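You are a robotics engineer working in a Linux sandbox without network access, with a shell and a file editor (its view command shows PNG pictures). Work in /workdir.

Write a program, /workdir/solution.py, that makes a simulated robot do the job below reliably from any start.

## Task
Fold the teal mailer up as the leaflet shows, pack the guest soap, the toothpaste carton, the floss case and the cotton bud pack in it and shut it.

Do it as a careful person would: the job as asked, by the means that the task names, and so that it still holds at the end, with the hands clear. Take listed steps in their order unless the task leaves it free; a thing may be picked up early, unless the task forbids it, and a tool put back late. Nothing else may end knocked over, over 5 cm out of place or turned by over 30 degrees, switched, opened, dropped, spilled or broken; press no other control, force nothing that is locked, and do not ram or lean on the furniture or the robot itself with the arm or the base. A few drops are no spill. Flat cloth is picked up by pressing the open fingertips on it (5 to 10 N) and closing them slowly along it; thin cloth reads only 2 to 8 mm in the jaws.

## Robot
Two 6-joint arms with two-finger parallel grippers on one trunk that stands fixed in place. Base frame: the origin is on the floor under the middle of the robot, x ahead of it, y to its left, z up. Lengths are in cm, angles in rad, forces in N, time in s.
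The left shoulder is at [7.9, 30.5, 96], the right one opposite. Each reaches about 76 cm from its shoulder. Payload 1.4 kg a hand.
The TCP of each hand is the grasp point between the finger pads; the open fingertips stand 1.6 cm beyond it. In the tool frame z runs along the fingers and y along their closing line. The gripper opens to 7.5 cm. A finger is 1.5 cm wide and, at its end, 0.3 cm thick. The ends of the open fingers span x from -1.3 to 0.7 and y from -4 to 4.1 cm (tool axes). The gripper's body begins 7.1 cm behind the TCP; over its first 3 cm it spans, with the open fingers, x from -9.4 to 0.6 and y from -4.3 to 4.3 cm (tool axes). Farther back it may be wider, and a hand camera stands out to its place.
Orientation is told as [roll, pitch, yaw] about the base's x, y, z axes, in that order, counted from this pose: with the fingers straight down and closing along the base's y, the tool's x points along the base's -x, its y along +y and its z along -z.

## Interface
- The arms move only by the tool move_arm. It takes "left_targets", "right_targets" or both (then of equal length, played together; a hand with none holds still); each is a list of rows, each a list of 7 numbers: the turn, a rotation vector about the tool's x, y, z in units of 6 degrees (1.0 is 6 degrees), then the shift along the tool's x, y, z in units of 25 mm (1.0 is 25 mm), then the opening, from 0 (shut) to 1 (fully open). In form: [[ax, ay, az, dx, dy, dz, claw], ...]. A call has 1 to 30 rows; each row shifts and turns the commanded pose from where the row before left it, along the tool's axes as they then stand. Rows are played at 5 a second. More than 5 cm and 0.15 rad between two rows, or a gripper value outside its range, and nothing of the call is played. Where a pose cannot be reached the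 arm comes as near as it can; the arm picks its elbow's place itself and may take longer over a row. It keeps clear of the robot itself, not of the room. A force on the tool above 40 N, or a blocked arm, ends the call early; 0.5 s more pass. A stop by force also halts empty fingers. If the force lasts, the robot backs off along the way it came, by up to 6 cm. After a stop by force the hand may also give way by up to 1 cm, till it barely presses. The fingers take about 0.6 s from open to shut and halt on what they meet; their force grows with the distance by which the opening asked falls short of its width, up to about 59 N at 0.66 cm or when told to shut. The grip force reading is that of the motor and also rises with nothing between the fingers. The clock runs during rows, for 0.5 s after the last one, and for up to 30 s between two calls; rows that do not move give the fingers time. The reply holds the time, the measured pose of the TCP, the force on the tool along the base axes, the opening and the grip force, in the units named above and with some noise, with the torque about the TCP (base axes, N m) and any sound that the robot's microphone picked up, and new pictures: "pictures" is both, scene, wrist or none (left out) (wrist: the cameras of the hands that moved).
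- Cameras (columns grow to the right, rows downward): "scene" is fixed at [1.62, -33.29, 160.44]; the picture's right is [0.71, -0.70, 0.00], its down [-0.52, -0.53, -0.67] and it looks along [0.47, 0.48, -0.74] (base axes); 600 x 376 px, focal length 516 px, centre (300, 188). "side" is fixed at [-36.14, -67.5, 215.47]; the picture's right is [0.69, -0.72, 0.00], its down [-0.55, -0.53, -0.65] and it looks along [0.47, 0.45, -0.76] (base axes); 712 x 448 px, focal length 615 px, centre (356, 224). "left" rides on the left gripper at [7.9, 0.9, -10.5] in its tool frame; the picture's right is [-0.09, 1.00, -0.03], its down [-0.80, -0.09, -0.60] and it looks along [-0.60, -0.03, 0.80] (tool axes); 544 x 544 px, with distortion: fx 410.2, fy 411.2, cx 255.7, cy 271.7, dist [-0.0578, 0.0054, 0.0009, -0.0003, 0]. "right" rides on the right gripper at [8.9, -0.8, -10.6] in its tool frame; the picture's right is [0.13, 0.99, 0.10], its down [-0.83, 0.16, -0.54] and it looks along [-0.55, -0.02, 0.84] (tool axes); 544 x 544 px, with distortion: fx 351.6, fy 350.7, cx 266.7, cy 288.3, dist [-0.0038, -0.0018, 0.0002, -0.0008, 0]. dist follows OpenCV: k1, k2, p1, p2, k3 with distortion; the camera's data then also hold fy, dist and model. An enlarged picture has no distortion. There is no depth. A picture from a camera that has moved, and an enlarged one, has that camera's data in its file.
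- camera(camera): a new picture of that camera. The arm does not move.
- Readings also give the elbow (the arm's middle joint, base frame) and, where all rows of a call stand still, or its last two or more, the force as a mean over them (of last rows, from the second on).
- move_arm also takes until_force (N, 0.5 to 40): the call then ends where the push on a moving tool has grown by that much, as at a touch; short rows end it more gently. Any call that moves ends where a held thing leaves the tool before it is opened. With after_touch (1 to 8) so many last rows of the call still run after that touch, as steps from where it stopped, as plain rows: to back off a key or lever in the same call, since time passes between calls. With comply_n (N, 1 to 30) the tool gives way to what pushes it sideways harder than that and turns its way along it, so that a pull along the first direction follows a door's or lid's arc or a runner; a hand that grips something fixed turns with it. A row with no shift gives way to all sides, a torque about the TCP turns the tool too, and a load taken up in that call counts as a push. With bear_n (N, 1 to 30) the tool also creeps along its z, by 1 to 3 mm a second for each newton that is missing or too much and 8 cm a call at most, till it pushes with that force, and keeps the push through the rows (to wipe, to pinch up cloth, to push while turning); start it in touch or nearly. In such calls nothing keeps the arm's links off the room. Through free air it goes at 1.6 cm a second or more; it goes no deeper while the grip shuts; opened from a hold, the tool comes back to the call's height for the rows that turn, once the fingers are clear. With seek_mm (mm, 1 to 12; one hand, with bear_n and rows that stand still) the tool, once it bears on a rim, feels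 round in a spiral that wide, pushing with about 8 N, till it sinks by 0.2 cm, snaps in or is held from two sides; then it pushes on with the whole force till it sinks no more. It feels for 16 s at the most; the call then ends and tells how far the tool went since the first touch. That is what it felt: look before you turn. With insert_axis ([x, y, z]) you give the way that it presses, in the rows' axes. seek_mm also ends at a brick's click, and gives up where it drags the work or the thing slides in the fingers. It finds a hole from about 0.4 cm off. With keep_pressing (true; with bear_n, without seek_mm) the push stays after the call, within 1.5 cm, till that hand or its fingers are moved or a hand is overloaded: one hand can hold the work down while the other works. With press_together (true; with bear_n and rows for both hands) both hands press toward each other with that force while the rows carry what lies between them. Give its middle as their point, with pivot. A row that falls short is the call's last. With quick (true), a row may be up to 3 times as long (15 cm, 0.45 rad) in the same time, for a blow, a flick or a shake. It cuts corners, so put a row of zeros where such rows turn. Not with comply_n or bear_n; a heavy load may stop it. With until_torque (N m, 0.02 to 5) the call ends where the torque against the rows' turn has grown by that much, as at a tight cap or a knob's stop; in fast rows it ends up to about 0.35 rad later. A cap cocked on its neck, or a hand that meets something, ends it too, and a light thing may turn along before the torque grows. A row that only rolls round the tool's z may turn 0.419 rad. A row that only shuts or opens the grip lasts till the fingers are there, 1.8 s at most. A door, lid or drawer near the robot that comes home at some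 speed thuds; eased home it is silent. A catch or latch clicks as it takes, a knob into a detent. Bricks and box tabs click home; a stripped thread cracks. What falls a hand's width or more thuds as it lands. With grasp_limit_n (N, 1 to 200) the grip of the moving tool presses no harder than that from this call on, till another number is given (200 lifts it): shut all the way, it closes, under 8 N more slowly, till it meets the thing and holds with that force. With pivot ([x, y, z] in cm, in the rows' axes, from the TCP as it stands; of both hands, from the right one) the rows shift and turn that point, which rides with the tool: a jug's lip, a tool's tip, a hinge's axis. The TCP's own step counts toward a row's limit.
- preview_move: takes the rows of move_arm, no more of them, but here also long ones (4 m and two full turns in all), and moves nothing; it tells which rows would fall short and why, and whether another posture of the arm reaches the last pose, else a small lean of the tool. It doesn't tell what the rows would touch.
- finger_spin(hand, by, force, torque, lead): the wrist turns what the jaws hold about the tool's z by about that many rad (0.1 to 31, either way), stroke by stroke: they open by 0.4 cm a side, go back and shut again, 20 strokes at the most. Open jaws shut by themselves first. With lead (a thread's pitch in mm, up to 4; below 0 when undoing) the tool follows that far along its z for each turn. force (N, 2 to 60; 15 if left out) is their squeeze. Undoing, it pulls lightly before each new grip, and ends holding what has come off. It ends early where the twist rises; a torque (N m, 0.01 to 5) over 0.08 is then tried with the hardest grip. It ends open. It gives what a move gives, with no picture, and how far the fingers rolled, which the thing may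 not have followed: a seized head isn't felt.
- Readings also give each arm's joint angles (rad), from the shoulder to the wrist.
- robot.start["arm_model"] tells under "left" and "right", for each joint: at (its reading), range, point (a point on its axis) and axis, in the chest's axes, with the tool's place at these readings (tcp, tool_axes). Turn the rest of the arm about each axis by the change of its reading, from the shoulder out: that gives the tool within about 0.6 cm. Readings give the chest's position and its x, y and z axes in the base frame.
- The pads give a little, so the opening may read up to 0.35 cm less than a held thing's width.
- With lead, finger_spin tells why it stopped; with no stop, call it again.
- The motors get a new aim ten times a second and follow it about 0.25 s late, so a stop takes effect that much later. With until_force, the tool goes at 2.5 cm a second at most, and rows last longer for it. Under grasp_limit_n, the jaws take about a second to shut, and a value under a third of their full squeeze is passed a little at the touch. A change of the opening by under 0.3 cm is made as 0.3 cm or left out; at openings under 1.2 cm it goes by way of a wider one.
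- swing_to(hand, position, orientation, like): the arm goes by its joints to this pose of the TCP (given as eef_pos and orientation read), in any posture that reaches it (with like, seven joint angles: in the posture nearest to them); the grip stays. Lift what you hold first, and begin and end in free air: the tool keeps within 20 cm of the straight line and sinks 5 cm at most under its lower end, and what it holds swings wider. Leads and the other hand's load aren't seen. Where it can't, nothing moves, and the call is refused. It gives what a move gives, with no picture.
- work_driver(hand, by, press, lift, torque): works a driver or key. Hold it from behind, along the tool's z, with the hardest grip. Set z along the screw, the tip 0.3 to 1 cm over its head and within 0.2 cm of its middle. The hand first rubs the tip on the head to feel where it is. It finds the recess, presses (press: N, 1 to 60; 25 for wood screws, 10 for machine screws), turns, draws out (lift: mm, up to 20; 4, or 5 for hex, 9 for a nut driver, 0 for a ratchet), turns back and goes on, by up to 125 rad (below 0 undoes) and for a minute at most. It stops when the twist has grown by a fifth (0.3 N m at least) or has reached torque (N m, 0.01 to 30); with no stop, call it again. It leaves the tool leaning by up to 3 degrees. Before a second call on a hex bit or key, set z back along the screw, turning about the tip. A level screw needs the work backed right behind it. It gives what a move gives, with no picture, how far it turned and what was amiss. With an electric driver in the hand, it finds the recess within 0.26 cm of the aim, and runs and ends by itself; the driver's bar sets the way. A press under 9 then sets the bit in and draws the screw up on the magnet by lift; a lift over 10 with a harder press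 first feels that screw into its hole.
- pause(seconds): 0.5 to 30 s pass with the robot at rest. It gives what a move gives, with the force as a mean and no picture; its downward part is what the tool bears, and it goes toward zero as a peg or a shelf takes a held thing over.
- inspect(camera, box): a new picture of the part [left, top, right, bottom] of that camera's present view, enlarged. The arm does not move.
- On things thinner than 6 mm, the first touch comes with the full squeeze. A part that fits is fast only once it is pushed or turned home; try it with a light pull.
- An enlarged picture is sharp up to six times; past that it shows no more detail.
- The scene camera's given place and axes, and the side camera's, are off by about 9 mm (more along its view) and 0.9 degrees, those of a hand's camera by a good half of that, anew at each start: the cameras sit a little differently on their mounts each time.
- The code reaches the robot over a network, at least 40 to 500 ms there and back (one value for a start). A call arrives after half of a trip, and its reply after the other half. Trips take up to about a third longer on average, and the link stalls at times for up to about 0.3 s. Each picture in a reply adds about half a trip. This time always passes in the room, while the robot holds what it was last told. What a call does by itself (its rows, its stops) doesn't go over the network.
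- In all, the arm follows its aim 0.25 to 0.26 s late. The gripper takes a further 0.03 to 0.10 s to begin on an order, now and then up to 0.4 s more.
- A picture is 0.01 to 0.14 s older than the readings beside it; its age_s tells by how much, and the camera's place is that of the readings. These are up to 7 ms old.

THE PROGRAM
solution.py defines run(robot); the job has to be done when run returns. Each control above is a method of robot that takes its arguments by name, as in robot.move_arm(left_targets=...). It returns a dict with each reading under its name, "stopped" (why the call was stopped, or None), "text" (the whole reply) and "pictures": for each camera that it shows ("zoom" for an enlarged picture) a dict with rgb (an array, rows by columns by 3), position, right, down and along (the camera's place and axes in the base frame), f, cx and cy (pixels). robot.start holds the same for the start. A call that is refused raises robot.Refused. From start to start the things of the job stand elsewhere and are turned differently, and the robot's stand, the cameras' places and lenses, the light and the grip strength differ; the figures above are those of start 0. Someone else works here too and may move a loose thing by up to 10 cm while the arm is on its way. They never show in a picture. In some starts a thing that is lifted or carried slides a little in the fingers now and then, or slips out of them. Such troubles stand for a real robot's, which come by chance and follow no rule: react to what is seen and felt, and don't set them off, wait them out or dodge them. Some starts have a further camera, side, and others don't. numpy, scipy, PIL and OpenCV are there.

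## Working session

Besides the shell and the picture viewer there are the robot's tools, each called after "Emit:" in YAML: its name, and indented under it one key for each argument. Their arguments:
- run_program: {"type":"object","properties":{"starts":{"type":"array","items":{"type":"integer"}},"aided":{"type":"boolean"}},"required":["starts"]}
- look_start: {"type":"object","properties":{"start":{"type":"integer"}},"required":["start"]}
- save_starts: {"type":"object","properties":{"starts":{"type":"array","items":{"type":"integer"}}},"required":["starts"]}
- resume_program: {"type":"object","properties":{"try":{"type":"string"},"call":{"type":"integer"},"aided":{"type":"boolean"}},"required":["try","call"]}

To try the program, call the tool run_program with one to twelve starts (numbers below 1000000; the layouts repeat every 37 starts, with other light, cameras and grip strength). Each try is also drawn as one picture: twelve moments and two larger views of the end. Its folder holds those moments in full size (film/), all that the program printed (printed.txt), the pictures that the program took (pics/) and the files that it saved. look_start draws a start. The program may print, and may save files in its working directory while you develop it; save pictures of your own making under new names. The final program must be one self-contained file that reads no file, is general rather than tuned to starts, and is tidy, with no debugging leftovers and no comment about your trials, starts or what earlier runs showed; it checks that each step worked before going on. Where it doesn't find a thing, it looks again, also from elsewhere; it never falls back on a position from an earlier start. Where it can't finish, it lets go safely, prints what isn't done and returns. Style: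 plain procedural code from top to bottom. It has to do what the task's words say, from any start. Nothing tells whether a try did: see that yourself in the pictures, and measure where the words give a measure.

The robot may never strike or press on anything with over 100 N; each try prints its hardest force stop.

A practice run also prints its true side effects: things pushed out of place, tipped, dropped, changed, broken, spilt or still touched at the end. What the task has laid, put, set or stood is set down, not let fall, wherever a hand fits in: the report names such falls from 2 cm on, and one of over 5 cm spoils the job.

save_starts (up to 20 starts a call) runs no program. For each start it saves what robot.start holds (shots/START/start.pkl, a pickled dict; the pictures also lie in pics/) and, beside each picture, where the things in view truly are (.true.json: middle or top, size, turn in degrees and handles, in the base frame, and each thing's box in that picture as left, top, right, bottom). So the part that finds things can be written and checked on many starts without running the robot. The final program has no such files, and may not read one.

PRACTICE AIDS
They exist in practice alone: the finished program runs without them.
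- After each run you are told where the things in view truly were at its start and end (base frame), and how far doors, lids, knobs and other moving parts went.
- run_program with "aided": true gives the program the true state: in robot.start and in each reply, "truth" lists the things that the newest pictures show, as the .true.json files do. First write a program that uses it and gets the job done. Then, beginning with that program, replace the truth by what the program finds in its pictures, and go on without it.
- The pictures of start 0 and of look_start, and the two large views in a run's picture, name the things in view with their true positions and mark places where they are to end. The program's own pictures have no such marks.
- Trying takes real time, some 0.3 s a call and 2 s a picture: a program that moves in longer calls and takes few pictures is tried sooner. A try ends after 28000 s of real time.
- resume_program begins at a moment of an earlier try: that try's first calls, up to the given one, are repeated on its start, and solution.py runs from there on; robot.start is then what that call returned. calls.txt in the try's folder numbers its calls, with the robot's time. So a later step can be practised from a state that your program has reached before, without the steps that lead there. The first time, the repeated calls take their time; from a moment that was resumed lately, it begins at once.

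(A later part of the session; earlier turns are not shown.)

Emit:
run_program:
  starts: [3,6,8,10,13,15,18,7,12,37,38,41]
  aided: true

```text
start 3: the program ran to its end; ended at 1697 s after 764 calls; force stops 0; side effects: none; picture: runs/082_start3/film.png
truly, at the start (base frame, cm): teal mailer middle [39.7, -1.1, 73.2], turned -119.0 degrees; guest soap middle [22.7, 35.7, 74.0], turned 25.0 degrees; teal mailer inside top [40.0, -1.3, 73.3], turned -119.0 degrees; toothpaste carton middle [40.9, -28.2, 74.0], turned 98.0 degrees; floss case middle [23.9, -25.5, 73.9], turned 95.0 degrees; cotton bud pack middle [46.6, 29.8, 73.9], turned -55.0 degrees; teal mailer right outer wall middle [33.2, -12.8, 73.2], turned to -0.0 degrees (shut 90.0, open 0.0); teal mailer right front ear middle [25.8, -7.9, 73.2], turned to -0.0 degrees (shut 90.0, open 0.0); teal mailer right wall top middle [31.5, -15.8, 73.2], turned to 0.0 degrees (shut 90.0, open 0.0); teal mailer right inner wall middle [29.9, -18.7, 73.2], turned to 0.0 degrees (shut 90.0, open 0.0); teal mailer right back ear middle [41.3, -16.4, 73.2], turned to 0.0 degrees (shut 90.0, open 0.0); teal mailer front wall middle [31.9, 3.2, 73.2], turned to 0.0 degrees (shut 90.0, open 0.0); teal mailer back wall middle [47.5, -5.5, 73.2], turned to -0.0 degrees (shut 90.0, open 0.0); teal mailer left front ear middle [38.1, 14.2, 73.2], turned to -0.0 degrees (shut 90.0, open 0.0); teal mailer right lid wing middle [49.7, -19.8, 73.2], turned to 0.0 degrees (shut 90.0, open 0.0); teal mailer lid middle [55.2, -9.7, 73.2], turned to -0.0 degrees (shut 90.0, open 0.0)
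truly, at the end (base frame, cm): teal mailer middle [39.8, 0.1, 73.2], turned -90.0 degrees; guest soap middle [42.3, 4.4, 74.3], turned -90.0 degrees; teal mailer inside top [40.2, 0.1, 73.3], turned -90.0 degrees; toothpaste carton middle [37.6, 2.9, 74.3], turned -92.0 degrees; floss case middle [37.6, -4.9, 74.2], turned 95.0 degrees; cotton bud pack middle [43.3, -3.7, 74.2], turned -87.0 degrees
truly, parts that move: teal mailer right outer wall turns from 90 (shut) to 0 (open) degrees: -0 at the start, -0 to 90.5 on the way, 89.6 at the end; teal mailer right front ear turns from 90 (shut) to 0 (open) degrees: -0 at the start, -27.9 to 171.9 on the way, 89.5 at the end; teal mailer right wall top turns from 90 (shut) to 0 (open) degrees: 0 at the start, -0.3 to 98.9 on the way, 92.8 at the end; teal mailer right inner wall turns from 90 (shut) to 0 (open) degrees: 0 at the start, 0 to 110.5 on the way, 86.5 at the end; teal mailer right back ear turns from 90 (shut) to 0 (open) degrees: 0 at the start, -27.9 to 172 on the way, 89.5 at the end; teal mailer front wall turns from 90 (shut) to 0 (open) degrees: 0 at the start, 0 to 146.9 on the way, 89.4 at the end; teal mailer back wall turns from 90 (shut) to 0 (open) degrees: -0 at the start, -0 to 146.8 on the way, 91 at the end; teal mailer left front ear turns from 90 (shut) to 0 (open) degrees: -0 at the start, -27.9 to 171.9 on the way, 89.5 at the end
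The mailer is folded, packed and shut.
calls 764 pics 196 real 2203 retries ['set the guest soap aside', 'set the toothpaste carton aside']

start 6: the program ran to its end; ended at 1519 s after 753 calls; force stops 0; side effects: none; picture: runs/082_start6/film.png
truly, at the start (base frame, cm): teal mailer middle [44.5, 4.7, 73.3], turned -155.0 degrees; guest soap middle [64.9, -36.7, 74.2], turned 57.0 degrees; teal mailer inside top [44.7, 4.3, 73.5], turned -155.0 degrees; toothpaste carton middle [60.5, 33.5, 74.2], turned -46.0 degrees; floss case middle [32.0, 24.9, 74.0], turned -123.0 degrees; cotton bud pack middle [34.7, -20.1, 74.1], turned 63.0 degrees; teal mailer front wall middle [40.8, 12.8, 73.3], turned to 0.0 degrees (shut 90.0, open 0.0); teal mailer right front ear middle [29.4, 7.4, 73.3], turned to -0.0 degrees (shut 90.0, open 0.0); teal mailer right back ear middle [36.8, -8.6, 73.3], turned to 0.0 degrees (shut 90.0, open 0.0); teal mailer right inner wall middle [26.3, -3.8, 73.3], turned to -0.0 degrees (shut 90.0, open 0.0); teal mailer right wall top middle [29.3, -2.4, 73.3], turned to -0.0 degrees (shut 90.0, open 0.0); teal mailer right lid wing middle [41.6, -16.3, 73.3], turned to 0.0 degrees (shut 90.0, open 0.0); teal mailer right outer wall middle [32.4, -0.9, 73.3], turned to -0.0 degrees (shut 90.0, open 0.0); teal mailer left front ear middle [52.3, 18.0, 73.3], turned to -0.0 degrees (shut 90.0, open 0.0); teal mailer back wall middle [48.3, -3.4, 73.3], turned to -0.0 degrees (shut 90.0, open 0.0); teal mailer left outer wall middle [56.7, 10.4, 73.3], turned to -0.0 degrees (shut 90.0, open 0.0)
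truly, at the end (base frame, cm): teal mailer middle [41.9, -0.2, 73.3], turned -90.0 degrees; guest soap middle [44.8, 4.1, 74.5], turned 90.0 degrees; teal mailer inside top [42.3, -0.2, 73.5], turned -90.0 degrees; toothpaste carton middle [40.1, 2.7, 74.5], turned -89.0 degrees; floss case middle [39.4, -5.6, 74.3], turned -178.0 degrees; cotton bud pack middle [45.1, -3.7, 74.4], turned 90.0 degrees
truly, parts that move: teal mailer front wall turns from 90 (shut) to 0 (open) degrees: 0 at the start, 0 to 147.7 on the way, 89.4 at the end; teal mailer right front ear turns from 90 (shut) to 0 (open) degrees: -0 at the start, -31.2 to 172 on the way, 89.5 at the end; teal mailer right back ear turns from 90 (shut) to 0 (open) degrees: 0 at the start, -59 to 172 on the way, 89.5 at the end; teal mailer right inner wall turns from 90 (shut) to 0 (open) degrees: -0 at the start, -0 to 110.7 on the way, 86 at the end; teal mailer right wall top turns from 90 (shut) to 0 (open) degrees: -0 at the start, -0.4 to 98.9 on the way, 93.4 at the end; teal mailer right lid wing turns from 90 (shut) to 0 (open) degrees: 0 at the start, 0 to 172 on the way, 94.8 at the end; teal mailer right outer wall turns from 90 (shut) to 0 (open) degrees: -0 at the start, -0 to 90.5 on the way, 89.6 at the end; teal mailer left front ear turns from 90 (shut) to 0 (open) degrees: -0 at the start, -31.2 to 171.9 on the way, 89.6 at the end
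The mailer is folded, packed and shut.
calls 753 pics 193 real 2100 retries ['set the guest soap aside', 'set the guest soap aside', 'fold the left wing']

start 8: the program ran to its end; ended at 1364 s after 695 calls; force stops 0; side effects: none; picture: runs/082_start8/film.png
truly, at the start (base frame, cm): teal mailer middle [49.4, 14.0, 74.4], turned 142.0 degrees; guest soap middle [40.9, -20.2, 75.3], turned -59.0 degrees; teal mailer inside top [49.2, 13.7, 74.6], turned 142.0 degrees; toothpaste carton middle [36.3, 43.4, 75.3], turned -149.0 degrees; floss case middle [45.3, 42.0, 75.1], turned -38.0 degrees; cotton bud pack middle [48.6, -14.8, 75.2], turned -143.0 degrees; teal mailer right inner wall middle [33.7, 26.5, 74.4], turned to 0.0 degrees (shut 90.0, open 0.0); teal mailer right wall top middle [36.3, 24.4, 74.4], turned to 0.0 degrees (shut 90.0, open 0.0); teal mailer right front ear middle [45.0, 28.7, 74.4], turned to -0.0 degrees (shut 90.0, open 0.0); teal mailer right outer wall middle [38.9, 22.3, 74.4], turned to -0.0 degrees (shut 90.0, open 0.0); teal mailer tuck flap middle [33.2, -6.5, 74.4], turned to -0.0 degrees (shut 90.0, open 0.0); teal mailer right lid wing middle [29.4, 7.1, 74.4], turned to 0.0 degrees (shut 90.0, open 0.0); teal mailer lid middle [38.4, 0.1, 74.4], turned to -0.0 degrees (shut 90.0, open 0.0); teal mailer right back ear middle [34.1, 14.9, 74.4], turned to 0.0 degrees (shut 90.0, open 0.0); teal mailer back wall middle [43.9, 7.0, 74.4], turned to -0.0 degrees (shut 90.0, open 0.0); teal mailer front wall middle [55.0, 21.0, 74.4], turned to 0.0 degrees (shut 90.0, open 0.0)
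truly, at the end (base frame, cm): teal mailer middle [42.7, -0.1, 74.4], turned -91.0 degrees; guest soap middle [45.3, 3.8, 75.6], turned 89.0 degrees; teal mailer inside top [43.1, -0.1, 74.6], turned -91.0 degrees; toothpaste carton middle [40.6, 2.8, 75.6], turned 90.0 degrees; floss case middle [39.6, -5.2, 75.4], turned 179.0 degrees; cotton bud pack middle [46.1, -4.0, 75.5], turned -92.0 degrees
truly, parts that move: teal mailer right inner wall turns from 90 (shut) to 0 (open) degrees: 0 at the start, 0 to 106.1 on the way, 89 at the end; teal mailer right wall top turns from 90 (shut) to 0 (open) degrees: 0 at the start, 0 to 98.7 on the way, 90.4 at the end; teal mailer right front ear turns from 90 (shut) to 0 (open) degrees: -0 at the start, -25.2 to 172 on the way, 89.5 at the end; teal mailer right outer wall turns from 90 (shut) to 0 (open) degrees: -0 at the start, -0 to 90.4 on the way, 89.5 at the end; teal mailer tuck flap turns from 90 (shut) to 0 (open) degrees: -0 at the start, -0 to 130.8 on the way, 88.3 at the end; teal mailer right lid wing turns from 90 (shut) to 0 (open) degrees: 0 at the start, 0 to 172 on the way, 93.5 at the end; teal mailer lid turns from 90 (shut) to 0 (open) degrees: -0 at the start, -39.6 to 91.3 on the way, 91.3 at the end; teal mailer right back ear turns from 90 (shut) to 0 (open) degrees: 0 at the start, -28.4 to 172 on the way, 89.5 at the end
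The mailer is folded, packed and shut.
calls 695 pics 185 real 1934 retries []

start 10: the program ran to its end; ended at 1675 s after 762 calls; force stops 0; side effects: none; picture: runs/082_start10/film.png
truly, at the start (base frame, cm): teal mailer middle [46.2, 5.8, 75.0], turned -115.0 degrees; guest soap middle [65.4, 37.4, 75.8], turned 102.0 degrees; teal mailer inside top [46.6, 5.6, 75.1], turned -115.0 degrees; toothpaste carton middle [57.7, -21.8, 75.8], turned 95.0 degrees; floss case middle [70.6, -29.8, 75.7], turned 63.0 degrees; cotton bud pack middle [48.1, 37.0, 75.7], turned -121.0 degrees; teal mailer right inner wall middle [37.6, -12.4, 75.0], turned to 0.0 degrees (shut 90.0, open 0.0); teal mailer left front ear middle [43.6, 20.9, 75.0], turned to -0.0 degrees (shut 90.0, open 0.0); teal mailer right wall top middle [39.1, -9.4, 75.0], turned to 0.0 degrees (shut 90.0, open 0.0)
truly, at the end (base frame, cm): teal mailer middle [40.9, -0.6, 75.0], turned -90.0 degrees; guest soap middle [43.5, 3.8, 76.1], turned 91.0 degrees; teal mailer inside top [41.3, -0.6, 75.1], turned -90.0 degrees; toothpaste carton middle [38.8, 2.3, 76.1], turned -91.0 degrees; floss case middle [38.6, -5.7, 76.0], turned -176.0 degrees; cotton bud pack middle [44.3, -4.5, 76.0], turned 87.0 degrees
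truly, parts that move: teal mailer right inner wall turns from 90 (shut) to 0 (open) degrees: 0 at the start, 0 to 108.3 on the way, 86.6 at the end; teal mailer left front ear turns from 90 (shut) to 0 (open) degrees: -0 at the start, -47.3 to 171.9 on the way, 89.6 at the end; teal mailer right wall top turns from 90 (shut) to 0 (open) degrees: 0 at the start, 0 to 98.8 on the way, 92.7 at the end; teal mailer front wall turns from 90 (shut) to 0 (open) degrees: 0 at the start, 0 to 151.5 on the way, 89.3 at the end; teal mailer right front ear turns from 90 (shut) to 0 (open) degrees: -0 at the start, -47.3 to 172 on the way, 89.5 at the end; teal mailer left outer wall turns from 90 (shut) to 0 (open) degrees: -0 at the start, -0 to 90.4 on the way, 89.6 at the end; teal mailer right outer wall turns from 90 (shut) to 0 (open) degrees: -0 at the start, -0 to 90.5 on the way, 89.6 at the end; teal mailer left wall top turns from 90 (shut) to 0 (open) degrees: 0 at the start, 0 to 98.6 on the way, 91.7 at the end
The mailer is folded, packed and shut.
calls 762 pics 195 real 2197 retries ['set the guest soap aside', 'set the floss case aside']

start 13: the program ran to its end; ended at 1761 s after 752 calls; force stops 0; side effects: none; picture: runs/082_start13/film.png
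truly, at the start (base frame, cm): teal mailer middle [38.6, -5.8, 73.5], turned -102.0 degrees; guest soap middle [58.6, 24.4, 74.3], turned 3.0 degrees; teal mailer inside top [39.0, -5.9, 73.6], turned -102.0 degrees; toothpaste carton middle [52.8, -42.7, 74.3], turned 146.0 degrees; floss case middle [55.1, -30.3, 74.2], turned 95.0 degrees; cotton bud pack middle [34.8, 28.8, 74.2], turned 159.0 degrees; teal mailer left front ear middle [32.6, 8.4, 73.5], turned to -0.0 degrees (shut 90.0, open 0.0); teal mailer front wall middle [29.9, -4.0, 73.5], turned to 0.0 degrees (shut 90.0, open 0.0); teal mailer left outer wall middle [41.4, 7.3, 73.5], turned to -0.0 degrees (shut 90.0, open 0.0); teal mailer left wall top middle [42.1, 10.6, 73.5], turned to 0.0 degrees (shut 90.0, open 0.0); teal mailer left inner wall middle [42.7, 13.9, 73.5], turned to 0.0 degrees (shut 90.0, open 0.0); teal mailer right inner wall middle [34.4, -25.5, 73.5], turned to 0.0 degrees (shut 90.0, open 0.0); teal mailer left back ear middle [49.8, 4.7, 73.5], turned to 0.0 degrees (shut 90.0, open 0.0); teal mailer right front ear middle [27.4, -16.3, 73.5], turned to -0.0 degrees (shut 90.0, open 0.0); teal mailer back wall middle [47.4, -7.6, 73.5], turned to -0.0 degrees (shut 90.0, open 0.0); teal mailer right wall top middle [35.1, -22.2, 73.5], turned to 0.0 degrees (shut 90.0, open 0.0)
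truly, at the end (base frame, cm): teal mailer middle [41.4, -0.1, 73.5], turned -91.0 degrees; guest soap middle [44.3, 4.4, 74.6], turned -89.0 degrees; teal mailer inside top [41.8, -0.1, 73.6], turned -91.0 degrees; toothpaste carton middle [39.5, 2.7, 74.6], turned -92.0 degrees; floss case middle [40.5, -5.4, 74.5], turned 178.0 degrees; cotton bud pack middle [44.7, -4.6, 74.5], turned 88.0 degrees
truly, parts that move: teal mailer left front ear turns from 90 (shut) to 0 (open) degrees: -0 at the start, -63.6 to 172 on the way, 89.7 at the end; teal mailer front wall turns from 90 (shut) to 0 (open) degrees: 0 at the start, 0 to 156.5 on the way, 89.3 at the end; teal mailer left outer wall turns from 90 (shut) to 0 (open) degrees: -0 at the start, -0 to 90.5 on the way, 89.6 at the end; teal mailer left wall top turns from 90 (shut) to 0 (open) degrees: 0 at the start, -0.2 to 96.1 on the way, 93.4 at the end; teal mailer left inner wall turns from 90 (shut) to 0 (open) degrees: 0 at the start, 0 to 111 on the way, 85.9 at the end; teal mailer right inner wall turns from 90 (shut) to 0 (open) degrees: 0 at the start, 0 to 110.9 on the way, 85.9 at the end; teal mailer left back ear turns from 90 (shut) to 0 (open) degrees: 0 at the start, -13 to 172 on the way, 89.7 at the end; teal mailer right front ear turns from 90 (shut) to 0 (open) degrees: -0 at the start, -63.6 to 172 on the way, 89.5 at the end
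The mailer is folded, packed and shut.
calls 752 pics 197 real 2327 retries ['pack the cotton bud pack']

start 15: the program ran to its end; ended at 1626 s after 771 calls; force stops 0; side effects: none; picture: runs/082_start15/film.png
truly, at the start (base frame, cm): teal mailer middle [43.2, 2.8, 73.5], turned -106.0 degrees; guest soap middle [46.4, -27.1, 74.3], turned 170.0 degrees; teal mailer inside top [43.6, 2.7, 73.6], turned -106.0 degrees; toothpaste carton middle [44.7, 46.1, 74.3], turned 146.0 degrees; floss case middle [58.5, -31.3, 74.2], turned 87.0 degrees; cotton bud pack middle [33.3, 28.2, 74.2], turned -55.0 degrees; teal mailer left front ear middle [38.1, 17.4, 73.5], turned to -0.0 degrees (shut 90.0, open 0.0); teal mailer right inner wall middle [37.7, -16.5, 73.5], turned to 0.0 degrees (shut 90.0, open 0.0); teal mailer right wall top middle [38.6, -13.3, 73.5], turned to 0.0 degrees (shut 90.0, open 0.0); teal mailer right outer wall middle [39.5, -10.0, 73.5], turned to -0.0 degrees (shut 90.0, open 0.0); teal mailer right front ear middle [31.3, -6.9, 73.5], turned to -0.0 degrees (shut 90.0, open 0.0); teal mailer left outer wall middle [46.8, 15.7, 73.5], turned to -0.0 degrees (shut 90.0, open 0.0); teal mailer front wall middle [34.6, 5.3, 73.5], turned to 0.0 degrees (shut 90.0, open 0.0); teal mailer left wall top middle [47.8, 19.0, 73.5], turned to 0.0 degrees (shut 90.0, open 0.0); teal mailer right back ear middle [48.2, -11.7, 73.5], turned to 0.0 degrees (shut 90.0, open 0.0); teal mailer left inner wall middle [48.7, 22.2, 73.5], turned to 0.0 degrees (shut 90.0, open 0.0)
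truly, at the end (base frame, cm): teal mailer middle [41.4, -0.7, 73.5], turned -90.0 degrees; guest soap middle [43.8, 4.0, 74.6], turned -89.0 degrees; teal mailer inside top [41.8, -0.7, 73.6], turned -90.0 degrees; toothpaste carton middle [39.2, 2.0, 74.6], turned 91.0 degrees; floss case middle [40.4, -6.0, 74.5], turned 180.0 degrees; cotton bud pack middle [44.5, -5.2, 74.5], turned -90.0 degrees
truly, parts that move: teal mailer left front ear turns from 90 (shut) to 0 (open) degrees: -0 at the start, -25.8 to 171.1 on the way, 89.5 at the end; teal mailer right inner wall turns from 90 (shut) to 0 (open) degrees: 0 at the start, 0 to 110.1 on the way, 86.5 at the end; teal mailer right wall top turns from 90 (shut) to 0 (open) degrees: 0 at the start, -0.1 to 98.8 on the way, 92.8 at the end; teal mailer right outer wall turns from 90 (shut) to 0 (open) degrees: -0 at the start, -0.2 to 90.5 on the way, 89.6 at the end; teal mailer right front ear turns from 90 (shut) to 0 (open) degrees: -0 at the start, -25.8 to 172 on the way, 89.5 at the end; teal mailer left outer wall turns from 90 (shut) to 0 (open) degrees: -0 at the start, -0 to 90.4 on the way, 89.5 at the end; teal mailer front wall turns from 90 (shut) to 0 (open) degrees: 0 at the start, 0 to 145.6 on the way, 89.3 at the end; teal mailer left wall top turns from 90 (shut) to 0 (open) degrees: 0 at the start, -0.3 to 98.1 on the way, 89.8 at the end
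The mailer is folded, packed and shut.
calls 771 pics 215 real 2176 retries ['pack the cotton bud pack', 'pack the cotton bud pack', 'pack the cotton bud pack']

start 18: the program ran to its end; ended at 1426 s after 716 calls; force stops 0; side effects: none; picture: runs/082_start18/film.png
truly, at the start (base frame, cm): teal mailer middle [43.5, 0.5, 74.0], turned 145.0 degrees; guest soap middle [24.3, -39.2, 74.9], turned -38.0 degrees; teal mailer inside top [43.3, 0.2, 74.2], turned 145.0 degrees; toothpaste carton middle [40.9, 20.9, 74.9], turned -6.0 degrees; floss case middle [33.1, -50.1, 74.7], turned -22.0 degrees; cotton bud pack middle [54.2, 30.3, 74.8], turned -28.0 degrees; teal mailer right wall top middle [29.8, 10.1, 74.0], turned to 0.0 degrees (shut 90.0, open 0.0); teal mailer right inner wall middle [27.1, 12.1, 74.0], turned to 0.0 degrees (shut 90.0, open 0.0); teal mailer right outer wall middle [32.6, 8.2, 74.0], turned to -0.0 degrees (shut 90.0, open 0.0); teal mailer right front ear middle [38.3, 15.0, 74.0], turned to -0.0 degrees (shut 90.0, open 0.0); teal mailer right back ear middle [28.2, 0.5, 74.0], turned to 0.0 degrees (shut 90.0, open 0.0); teal mailer tuck flap middle [28.5, -20.9, 74.0], turned to -0.0 degrees (shut 90.0, open 0.0); teal mailer lid middle [33.4, -14.0, 74.0], turned to -0.0 degrees (shut 90.0, open 0.0); teal mailer front wall middle [48.7, 7.8, 74.0], turned to 0.0 degrees (shut 90.0, open 0.0); teal mailer right lid wing middle [23.9, -7.5, 74.0], turned to 0.0 degrees (shut 90.0, open 0.0); teal mailer back wall middle [38.4, -6.8, 74.0], turned to -0.0 degrees (shut 90.0, open 0.0)
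truly, at the end (base frame, cm): teal mailer middle [40.8, -0.3, 74.0], turned -90.0 degrees; guest soap middle [43.4, 4.3, 75.2], turned 91.0 degrees; teal mailer inside top [41.2, -0.3, 74.2], turned -90.0 degrees; toothpaste carton middle [38.8, 2.4, 75.2], turned -88.0 degrees; floss case middle [38.5, -5.9, 75.0], turned 95.0 degrees; cotton bud pack middle [44.1, -4.2, 75.1], turned -89.0 degrees
truly, parts that move: teal mailer right wall top turns from 90 (shut) to 0 (open) degrees: 0 at the start, -0.4 to 98.9 on the way, 93.1 at the end; teal mailer right inner wall turns from 90 (shut) to 0 (open) degrees: 0 at the start, 0 to 107.6 on the way, 86.2 at the end; teal mailer right outer wall turns from 90 (shut) to 0 (open) degrees: -0 at the start, -0 to 90.4 on the way, 89.6 at the end; teal mailer right front ear turns from 90 (shut) to 0 (open) degrees: -0 at the start, -27.1 to 168.6 on the way, 89.5 at the end; teal mailer right back ear turns from 90 (shut) to 0 (open) degrees: 0 at the start, -27.9 to 171.9 on the way, 89.5 at the end; teal mailer tuck flap turns from 90 (shut) to 0 (open) degrees: -0 at the start, -0 to 132.2 on the way, 88.5 at the end; teal mailer lid turns from 90 (shut) to 0 (open) degrees: -0 at the start, -39.4 to 91.1 on the way, 91.1 at the end; teal mailer front wall turns from 90 (shut) to 0 (open) degrees: 0 at the start, 0 to 146 on the way, 89.3 at the end
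The mailer is folded, packed and shut.
calls 716 pics 192 real 1965 retries ['pack the guest soap']

start 7: the program ran to its end; ended at 1423 s after 729 calls; force stops 0; side effects: none; picture: runs/082_start7/film.png
truly, at the start (base frame, cm): teal mailer middle [53.6, 22.6, 74.5], turned 102.0 degrees; guest soap middle [31.4, 46.7, 75.3], turned 175.0 degrees; teal mailer inside top [53.2, 22.5, 74.6], turned 102.0 degrees; toothpaste carton middle [42.5, 53.1, 75.3], turned 51.0 degrees; floss case middle [45.2, -21.1, 75.2], turned 87.0 degrees; cotton bud pack middle [58.1, -30.1, 75.2], turned 29.0 degrees; teal mailer right lid wing middle [33.8, 30.3, 74.5], turned to 0.0 degrees (shut 90.0, open 0.0); teal mailer right back ear middle [42.4, 33.2, 74.5], turned to 0.0 degrees (shut 90.0, open 0.0); teal mailer lid middle [36.2, 19.1, 74.5], turned to -0.0 degrees (shut 90.0, open 0.0); teal mailer back wall middle [44.8, 20.8, 74.5], turned to -0.0 degrees (shut 90.0, open 0.0); teal mailer tuck flap middle [28.0, 17.4, 74.5], turned to -0.0 degrees (shut 90.0, open 0.0); teal mailer right outer wall middle [50.9, 35.7, 74.5], turned to -0.0 degrees (shut 90.0, open 0.0); teal mailer right wall top middle [50.3, 39.1, 74.5], turned to 0.0 degrees (shut 90.0, open 0.0); teal mailer right inner wall middle [49.6, 42.3, 74.5], turned to 0.0 degrees (shut 90.0, open 0.0); teal mailer left lid wing middle [38.4, 7.8, 74.5], turned to 0.0 degrees (shut 90.0, open 0.0); teal mailer right front ear middle [59.7, 36.7, 74.5], turned to -0.0 degrees (shut 90.0, open 0.0)
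truly, at the end (base frame, cm): teal mailer middle [41.4, -0.5, 74.5], turned -90.0 degrees; guest soap middle [44.2, 3.4, 75.6], turned 91.0 degrees; teal mailer inside top [41.8, -0.5, 74.6], turned -90.0 degrees; toothpaste carton middle [39.7, 2.1, 75.6], turned -89.0 degrees; floss case middle [40.5, -5.0, 75.5], turned 180.0 degrees; cotton bud pack middle [44.9, -4.0, 75.5], turned 89.0 degrees
truly, parts that move: teal mailer right lid wing turns from 90 (shut) to 0 (open) degrees: 0 at the start, 0 to 172 on the way, 93.9 at the end; teal mailer right back ear turns from 90 (shut) to 0 (open) degrees: 0 at the start, -49.1 to 172 on the way, 89.5 at the end; teal mailer lid turns from 90 (shut) to 0 (open) degrees: -0 at the start, -46.2 to 91.2 on the way, 91.2 at the end; teal mailer back wall turns from 90 (shut) to 0 (open) degrees: -0 at the start, -0 to 152.1 on the way, 91.1 at the end; teal mailer tuck flap turns from 90 (shut) to 0 (open) degrees: -0 at the start, -0 to 132 on the way, 88.4 at the end; teal mailer right outer wall turns from 90 (shut) to 0 (open) degrees: -0 at the start, -0 to 90.5 on the way, 89.6 at the end; teal mailer right wall top turns from 90 (shut) to 0 (open) degrees: 0 at the start, -0.1 to 98.8 on the way, 93.4 at the end; teal mailer right inner wall turns from 90 (shut) to 0 (open) degrees: 0 at the start, 0 to 110.2 on the way, 85.9 at the end
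The mailer is folded, packed and shut.
calls 729 pics 191 real 1964 retries []

start 12: the program ran to its end; ended at 1391 s after 702 calls; force stops 0; side effects: none; picture: runs/082_start12/film.png
truly, at the start (base frame, cm): teal mailer middle [43.4, -0.2, 73.6], turned -156.0 degrees; guest soap middle [31.8, -34.0, 74.5], turned 145.0 degrees; teal mailer inside top [43.6, -0.6, 73.8], turned -156.0 degrees; toothpaste carton middle [44.9, 27.2, 74.5], turned 177.0 degrees; floss case middle [40.2, -30.4, 74.3], turned -172.0 degrees; cotton bud pack middle [28.5, 38.1, 74.4], turned 172.0 degrees; teal mailer right front ear middle [28.3, 2.8, 73.6], turned to -0.0 degrees (shut 90.0, open 0.0); teal mailer front wall middle [39.8, 8.0, 73.6], turned to 0.0 degrees (shut 90.0, open 0.0); teal mailer right back ear middle [35.4, -13.3, 73.6], turned to 0.0 degrees (shut 90.0, open 0.0); teal mailer right wall top middle [28.0, -6.9, 73.6], turned to 0.0 degrees (shut 90.0, open 0.0); teal mailer right outer wall middle [31.1, -5.6, 73.6], turned to -0.0 degrees (shut 90.0, open 0.0); teal mailer right inner wall middle [25.0, -8.3, 73.6], turned to 0.0 degrees (shut 90.0, open 0.0); teal mailer right lid wing middle [40.1, -21.1, 73.6], turned to 0.0 degrees (shut 90.0, open 0.0); teal mailer back wall middle [47.0, -8.4, 73.6], turned to -0.0 degrees (shut 90.0, open 0.0); teal mailer left front ear middle [51.4, 13.0, 73.6], turned to -0.0 degrees (shut 90.0, open 0.0); teal mailer lid middle [50.5, -16.4, 73.6], turned to -0.0 degrees (shut 90.0, open 0.0)
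truly, at the end (base frame, cm): teal mailer middle [40.8, 0.0, 73.6], turned -90.0 degrees; guest soap middle [43.3, 4.3, 74.8], turned -89.0 degrees; teal mailer inside top [41.2, 0.0, 73.8], turned -90.0 degrees; toothpaste carton middle [38.5, 2.8, 74.8], turned 92.0 degrees; floss case middle [39.5, -5.4, 74.6], turned -90.0 degrees; cotton bud pack middle [44.3, -4.1, 74.7], turned 90.0 degrees
truly, parts that move: teal mailer right front ear turns from 90 (shut) to 0 (open) degrees: -0 at the start, -27.6 to 172 on the way, 89.5 at the end; teal mailer front wall turns from 90 (shut) to 0 (open) degrees: 0 at the start, 0 to 146.2 on the way, 89.4 at the end; teal mailer right back ear turns from 90 (shut) to 0 (open) degrees: 0 at the start, -30.9 to 172 on the way, 89.5 at the end; teal mailer right wall top turns from 90 (shut) to 0 (open) degrees: 0 at the start, -0.5 to 98.9 on the way, 93.5 at the end; teal mailer right outer wall turns from 90 (shut) to 0 (open) degrees: -0 at the start, -0 to 90.5 on the way, 89.6 at the end; teal mailer right inner wall turns from 90 (shut) to 0 (open) degrees: 0 at the start, 0 to 110.4 on the way, 85.8 at the end; teal mailer right lid wing turns from 90 (shut) to 0 (open) degrees: 0 at the start, 0 to 172 on the way, 94.5 at the end; teal mailer back wall turns from 90 (shut) to 0 (open) degrees: -0 at the start, -0 to 147.6 on the way, 91.2 at the end
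The mailer is folded, packed and shut.
calls 702 pics 185 real 1966 retries ['set the toothpaste carton aside', 'set the toothpaste carton aside']

start 37: the program ran to its end; ended at 1788 s after 740 calls; force stops 0; side effects: none; picture: runs/082_start37/film.png
truly, at the start (base frame, cm): teal mailer middle [40.7, 19.9, 73.9], turned -97.0 degrees; guest soap middle [54.3, 47.6, 74.7], turned -84.0 degrees; teal mailer inside top [41.1, 19.8, 74.0], turned -97.0 degrees; toothpaste carton middle [69.0, 0.3, 74.7], turned -58.0 degrees; floss case middle [41.3, 50.4, 74.6], turned -47.0 degrees; cotton bud pack middle [51.7, -20.3, 74.6], turned 56.0 degrees; teal mailer left front ear middle [33.4, 33.4, 73.9], turned to -0.0 degrees (shut 90.0, open 0.0); teal mailer left outer wall middle [42.3, 33.2, 73.9], turned to -0.0 degrees (shut 90.0, open 0.0); teal mailer left wall top middle [42.6, 36.5, 73.9], turned to 0.0 degrees (shut 90.0, open 0.0); teal mailer left inner wall middle [43.0, 39.9, 73.9], turned to 0.0 degrees (shut 90.0, open 0.0); teal mailer front wall middle [31.8, 20.9, 73.9], turned to 0.0 degrees (shut 90.0, open 0.0); teal mailer left back ear middle [50.9, 31.4, 73.9], turned to 0.0 degrees (shut 90.0, open 0.0); teal mailer back wall middle [49.6, 18.8, 73.9], turned to -0.0 degrees (shut 90.0, open 0.0); teal mailer right front ear middle [30.5, 8.4, 73.9], turned to -0.0 degrees (shut 90.0, open 0.0); teal mailer left lid wing middle [59.7, 29.2, 73.9], turned to 0.0 degrees (shut 90.0, open 0.0); teal mailer right outer wall middle [39.1, 6.6, 73.9], turned to -0.0 degrees (shut 90.0, open 0.0)
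truly, at the end (base frame, cm): teal mailer middle [41.9, -0.1, 73.9], turned -90.0 degrees; guest soap middle [44.6, 4.0, 75.0], turned 90.0 degrees; teal mailer inside top [42.3, -0.1, 74.0], turned -90.0 degrees; toothpaste carton middle [40.1, 2.6, 75.0], turned -89.0 degrees; floss case middle [41.0, -5.6, 74.9], turned 180.0 degrees; cotton bud pack middle [45.3, -3.6, 74.9], turned 90.0 degrees
truly, parts that move: teal mailer left front ear turns from 90 (shut) to 0 (open) degrees: -0 at the start, -25 to 172 on the way, 89.5 at the end; teal mailer left outer wall turns from 90 (shut) to 0 (open) degrees: -0 at the start, -0 to 90.5 on the way, 89.6 at the end; teal mailer left wall top turns from 90 (shut) to 0 (open) degrees: 0 at the start, -0.3 to 98.3 on the way, 93.6 at the end; teal mailer left inner wall turns from 90 (shut) to 0 (open) degrees: 0 at the start, 0 to 110.8 on the way, 85.7 at the end; teal mailer front wall turns from 90 (shut) to 0 (open) degrees: 0 at the start, 0 to 145.3 on the way, 89.4 at the end; teal mailer left back ear turns from 90 (shut) to 0 (open) degrees: 0 at the start, -13.6 to 172 on the way, 89.5 at the end; teal mailer back wall turns from 90 (shut) to 0 (open) degrees: -0 at the start, -0 to 146.8 on the way, 91.2 at the end; teal mailer right front ear turns from 90 (shut) to 0 (open) degrees: -0 at the start, -25 to 172 on the way, 89.5 at the end
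The mailer is folded, packed and shut.
calls 740 pics 193 real 2301 retries ['pack the guest soap', 'pack the guest soap']

start 38: the program ran to its end; ended at 1498 s after 704 calls; force stops 0; side effects: none; picture: runs/082_start38/film.png
truly, at the start (base frame, cm): teal mailer middle [41.0, 2.6, 73.8], turned 106.0 degrees; guest soap middle [32.4, 30.6, 74.7], turned -125.0 degrees; teal mailer inside top [40.6, 2.5, 74.0], turned 106.0 degrees; toothpaste carton middle [33.4, -33.6, 74.7], turned -135.0 degrees; floss case middle [56.9, -26.4, 74.5], turned 49.0 degrees; cotton bud pack middle [34.5, 47.4, 74.6], turned 163.0 degrees; teal mailer left back ear middle [35.9, -11.9, 73.8], turned to 0.0 degrees (shut 90.0, open 0.0); teal mailer left wall top middle [45.5, -13.5, 73.8], turned to 0.0 degrees (shut 90.0, open 0.0); teal mailer left lid wing middle [26.9, -13.2, 73.8], turned to 0.0 degrees (shut 90.0, open 0.0); teal mailer left outer wall middle [44.6, -10.3, 73.8], turned to -0.0 degrees (shut 90.0, open 0.0); teal mailer left inner wall middle [46.4, -16.7, 73.8], turned to 0.0 degrees (shut 90.0, open 0.0); teal mailer right back ear middle [29.1, 12.4, 73.8], turned to 0.0 degrees (shut 90.0, open 0.0); teal mailer right outer wall middle [37.4, 15.6, 73.8], turned to -0.0 degrees (shut 90.0, open 0.0); teal mailer right wall top middle [36.5, 18.8, 73.8], turned to 0.0 degrees (shut 90.0, open 0.0); teal mailer right inner wall middle [35.6, 22.0, 73.8], turned to 0.0 degrees (shut 90.0, open 0.0); teal mailer right lid wing middle [20.7, 8.9, 73.8], turned to 0.0 degrees (shut 90.0, open 0.0)
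truly, at the end (base frame, cm): teal mailer middle [41.6, 0.4, 73.8], turned -89.0 degrees; guest soap middle [44.3, 4.8, 75.0], turned 94.0 degrees; teal mailer inside top [42.0, 0.4, 74.0], turned -89.0 degrees; toothpaste carton middle [39.7, 3.1, 75.0], turned -90.0 degrees; floss case middle [39.3, -4.9, 74.8], turned -173.0 degrees; cotton bud pack middle [44.9, -3.3, 74.9], turned 92.0 degrees
truly, parts that move: teal mailer left back ear turns from 90 (shut) to 0 (open) degrees: 0 at the start, -12.4 to 172 on the way, 89.5 at the end; teal mailer left wall top turns from 90 (shut) to 0 (open) degrees: 0 at the start, -0.4 to 96.1 on the way, 93.5 at the end; teal mailer left lid wing turns from 90 (shut) to 0 (open) degrees: 0 at the start, 0 to 172 on the way, 94.1 at the end; teal mailer left outer wall turns from 90 (shut) to 0 (open) degrees: -0 at the start, -0 to 90.4 on the way, 89.6 at the end; teal mailer left inner wall turns from 90 (shut) to 0 (open) degrees: 0 at the start, 0 to 110.7 on the way, 85.8 at the end; teal mailer right back ear turns from 90 (shut) to 0 (open) degrees: 0 at the start, -26 to 172 on the way, 89.5 at the end; teal mailer right outer wall turns from 90 (shut) to 0 (open) degrees: -0 at the start, -0 to 90.4 on the way, 89.5 at the end; teal mailer right wall top turns from 90 (shut) to 0 (open) degrees: 0 at the start, 0 to 98.7 on the way, 90.6 at the end
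The mailer is folded, packed and shut.
calls 704 pics 187 real 2058 retries []

start 41: the program ran to its end; ended at 1483 s after 764 calls; force stops 0; side effects: none; picture: runs/082_start41/film.png
truly, at the start (base frame, cm): teal mailer middle [42.2, 13.3, 75.0], turned -91.0 degrees; guest soap middle [52.6, 41.4, 75.9], turned -129.0 degrees; teal mailer inside top [42.6, 13.3, 75.2], turned -91.0 degrees; toothpaste carton middle [29.4, 35.4, 75.9], turned 96.0 degrees; floss case middle [65.0, -5.2, 75.7], turned -96.0 degrees; cotton bud pack middle [51.6, -16.7, 75.8], turned 21.0 degrees; teal mailer left front ear middle [33.5, 26.0, 75.0], turned to -0.0 degrees (shut 90.0, open 0.0); teal mailer front wall middle [33.3, 13.4, 75.0], turned to 0.0 degrees (shut 90.0, open 0.0); teal mailer left outer wall middle [42.4, 26.7, 75.0], turned to -0.0 degrees (shut 90.0, open 0.0); teal mailer left wall top middle [42.4, 30.0, 75.0], turned to 0.0 degrees (shut 90.0, open 0.0); teal mailer left inner wall middle [42.4, 33.4, 75.0], turned to 0.0 degrees (shut 90.0, open 0.0); teal mailer left back ear middle [51.2, 25.8, 75.0], turned to 0.0 degrees (shut 90.0, open 0.0); teal mailer back wall middle [51.2, 13.2, 75.0], turned to -0.0 degrees (shut 90.0, open 0.0); teal mailer right front ear middle [33.3, 0.7, 75.0], turned to -0.0 degrees (shut 90.0, open 0.0); teal mailer right outer wall middle [42.1, -0.1, 75.0], turned to -0.0 degrees (shut 90.0, open 0.0); teal mailer left lid wing middle [60.2, 24.5, 75.0], turned to 0.0 degrees (shut 90.0, open 0.0)
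truly, at the end (base frame, cm): teal mailer middle [40.4, -0.5, 75.0], turned -90.0 degrees; guest soap middle [43.1, 3.7, 76.2], turned 90.0 degrees; teal mailer inside top [40.8, -0.5, 75.2], turned -90.0 degrees; toothpaste carton middle [38.6, 2.2, 76.2], turned -89.0 degrees; floss case middle [38.1, -5.0, 76.0], turned 0.0 degrees; cotton bud pack middle [43.6, -3.5, 76.1], turned 89.0 degrees
truly, parts that move: teal mailer left front ear turns from 90 (shut) to 0 (open) degrees: -0 at the start, -42 to 167.6 on the way, 89.5 at the end; teal mailer front wall turns from 90 (shut) to 0 (open) degrees: 0 at the start, 0 to 150.2 on the way, 89.4 at the end; teal mailer left outer wall turns from 90 (shut) to 0 (open) degrees: -0 at the start, -0 to 90.4 on the way, 89.6 at the end; teal mailer left wall top turns from 90 (shut) to 0 (open) degrees: 0 at the start, -0.2 to 98.2 on the way, 93.6 at the end; teal mailer left inner wall turns from 90 (shut) to 0 (open) degrees: 0 at the start, 0 to 110.9 on the way, 85.7 at the end; teal mailer left back ear turns from 90 (shut) to 0 (open) degrees: 0 at the start, -27.9 to 172 on the way, 89.5 at the end; teal mailer back wall turns from 90 (shut) to 0 (open) degrees: -0 at the start, -0 to 146.9 on the way, 90.9 at the end; teal mailer right front ear turns from 90 (shut) to 0 (open) degrees: -0 at the start, -42 to 169.2 on the way, 89.5 at the end
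The mailer is folded, packed and shut.
calls 764 pics 209 real 2050 retries ['pack the guest soap', 'fold the left wing']
```

View /workdir/runs/082_start15/film.png

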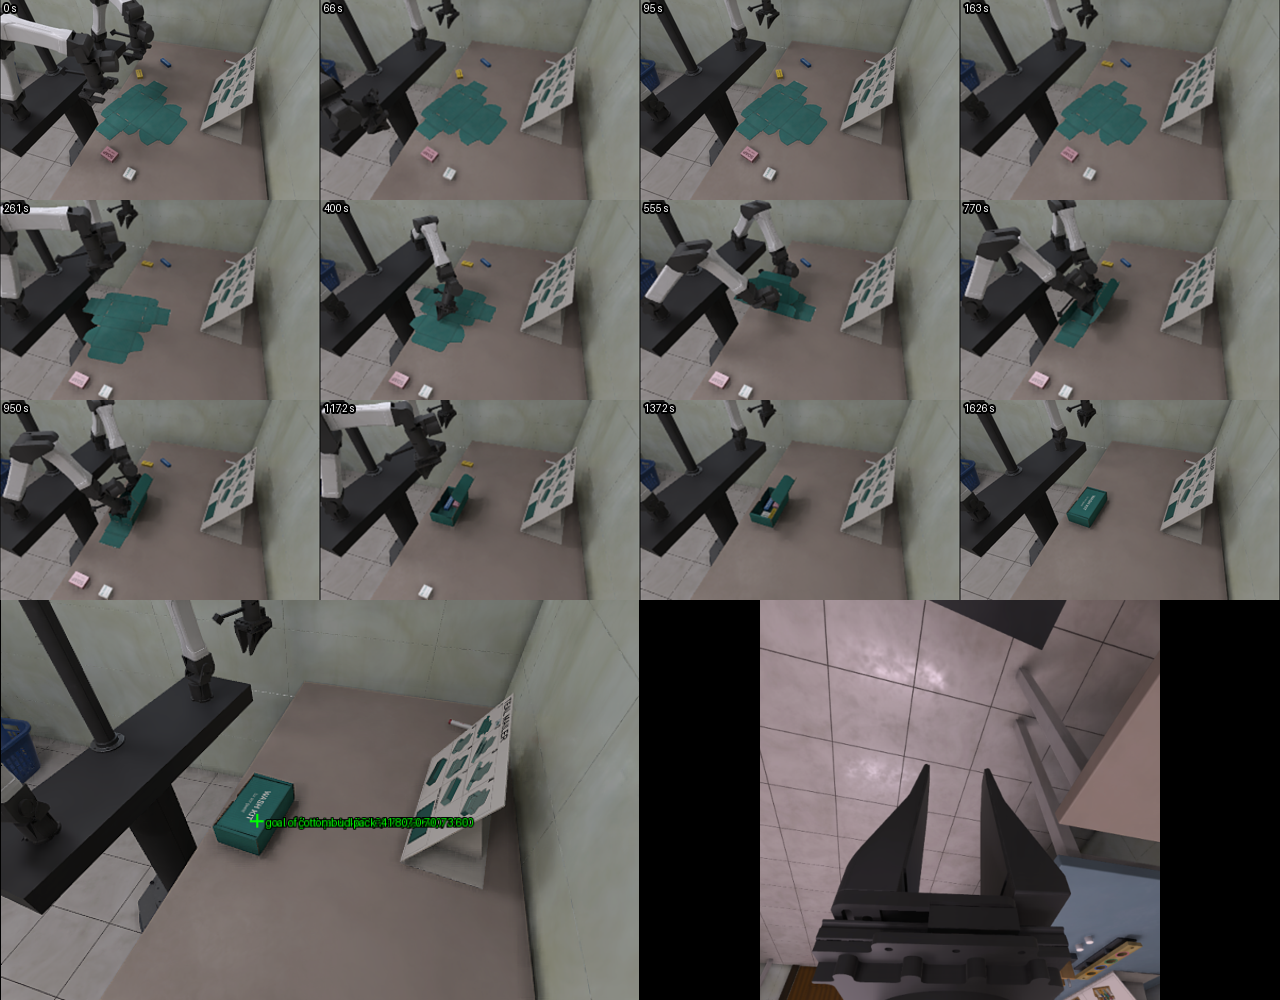

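```bash
cd /workdir; for r in runs/082_*; do echo "## $r"; grep -n "FAILED\|!!\|~~" $r/log.txt | cut -c1-170 | sed 's/the commanded pose is now the measured one//' ; done
```

```text
## runs/082_start10
50:  !! 358 None ["row 16 (row 16: the arm can't take that pose from this posture; short by 0.4 cm and 0.017 rad)"]
51:  FAILED 358 Failed("a move was cut short: row 16 (row 16: the arm can't take that pose from this posture; short by 0.4 cm and 0.017 rad)") ['turn_box:1918', 'park:662
52:  !! 364 None ['row 4 (row 4: joint 4 at its end (1 is at the shoulder); short by 0.7 cm and 0.0 rad)']
53:  !! 367 None ['row 1 (row 1: joint 4 at its end (1 is at the shoulder); short by 0.8 cm and 0.035 rad)']
54:  !! 369 None ['row 1 (row 1: joint 4 at its end (1 is at the shoulder); short by 2.2 cm and 0.07 rad)']
78:  ~~ 501 click, click
85:  ~~ 552 click, click
## runs/082_start12
69:  ~~ 440 click, click
76:  ~~ 493 click, click
## runs/082_start13
66:  ~~ 451 click, click
73:  ~~ 509 click, click
100:  FAILED 636 Failed('the cotton bud pack lies in the way of the lid') ['pack:2158']
## runs/082_start15
64:  ~~ 440 click, click
71:  ~~ 492 click, click
98:  FAILED 616 Failed('the cotton bud pack lies in the way of the lid') ['pack:2158']
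103:  FAILED 635 Failed('the cotton bud pack lies in the way of the lid') ['pack:2158']
108:  FAILED 654 Failed('the cotton bud pack lies in the way of the lid') ['pack:2158']
## runs/082_start18
62:  ~~ 430 click, click
69:  ~~ 482 click, click
74:  !! 507 stopped in row 7 (right hand): the held thing left the tool;  []
75:  FAILED 507 Failed('a move was cut short: stopped in row 7 (right hand): the held thing left the tool; ') ['pack:2162', 'put
## runs/082_start3
5:  !! 67 stopped in row 10 (left hand): the held thing left the tool;  []
6:  FAILED 67 Failed('a move was cut short: stopped in row 10 (left hand): the held thing left the tool; ') ['set_aside:1696', '
17:  !! 110 stopped in row 5 (right hand): the held thing left the tool;  []
18:  FAILED 110 Failed('a move was cut short: stopped in row 5 (right hand): the held thing left the tool; ') ['set_aside:1696',
83:  ~~ 505 click, click
90:  ~~ 557 click, click
## runs/082_start37
63:  ~~ 433 click, click
70:  ~~ 489 click, click
75:  !! 517 stopped in row 8 (left hand): the held thing left the tool;  []
76:  ~~ 517 thud
77:  FAILED 517 Failed('a move was cut short: stopped in row 8 (left hand): the held thing left the tool; ') ['pack:2162', 'put_
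## runs/082_start38
43:  !! 310 None ['row 17 (row 17: joint 4 at its end (1 is at the shoulder); short by 1.4 cm and 0.052 rad)']
44:  FAILED 310 Failed('a move was cut short: row 17 (row 17: joint 4 at its end (1 is at the shoulder); short by 1.4 cm and 0.052 rad)') ['turn_box:1918', 'park:662', 't
68:  ~~ 446 click, click
75:  ~~ 497 click, click
## runs/082_start41
67:  ~~ 480 click, click
74:  ~~ 530 click, click
## runs/082_start6
69:  ~~ 469 click, click
76:  ~~ 525 click, click
## runs/082_start7
42:  !! 319 None ['row 14 (row 14: joint 4 at its end (1 is at the shoulder); short by 0.8 cm and 0.035 rad)']
43:  FAILED 319 Failed('a move was cut short: row 14 (row 14: joint 4 at its end (1 is at the shoulder); short by 0.8 cm and 0.035 rad)') ['turn_box:1918', 'park:662', 't
44:  !! 323 None ['row 1 (row 1: joint 4 at its end (1 is at the shoulder); short by 0.5 cm and 0.017 rad)']
68:  ~~ 461 click, click
75:  ~~ 518 click, click
## runs/082_start8
59:  ~~ 430 click, click
66:  ~~ 480 click, click
```

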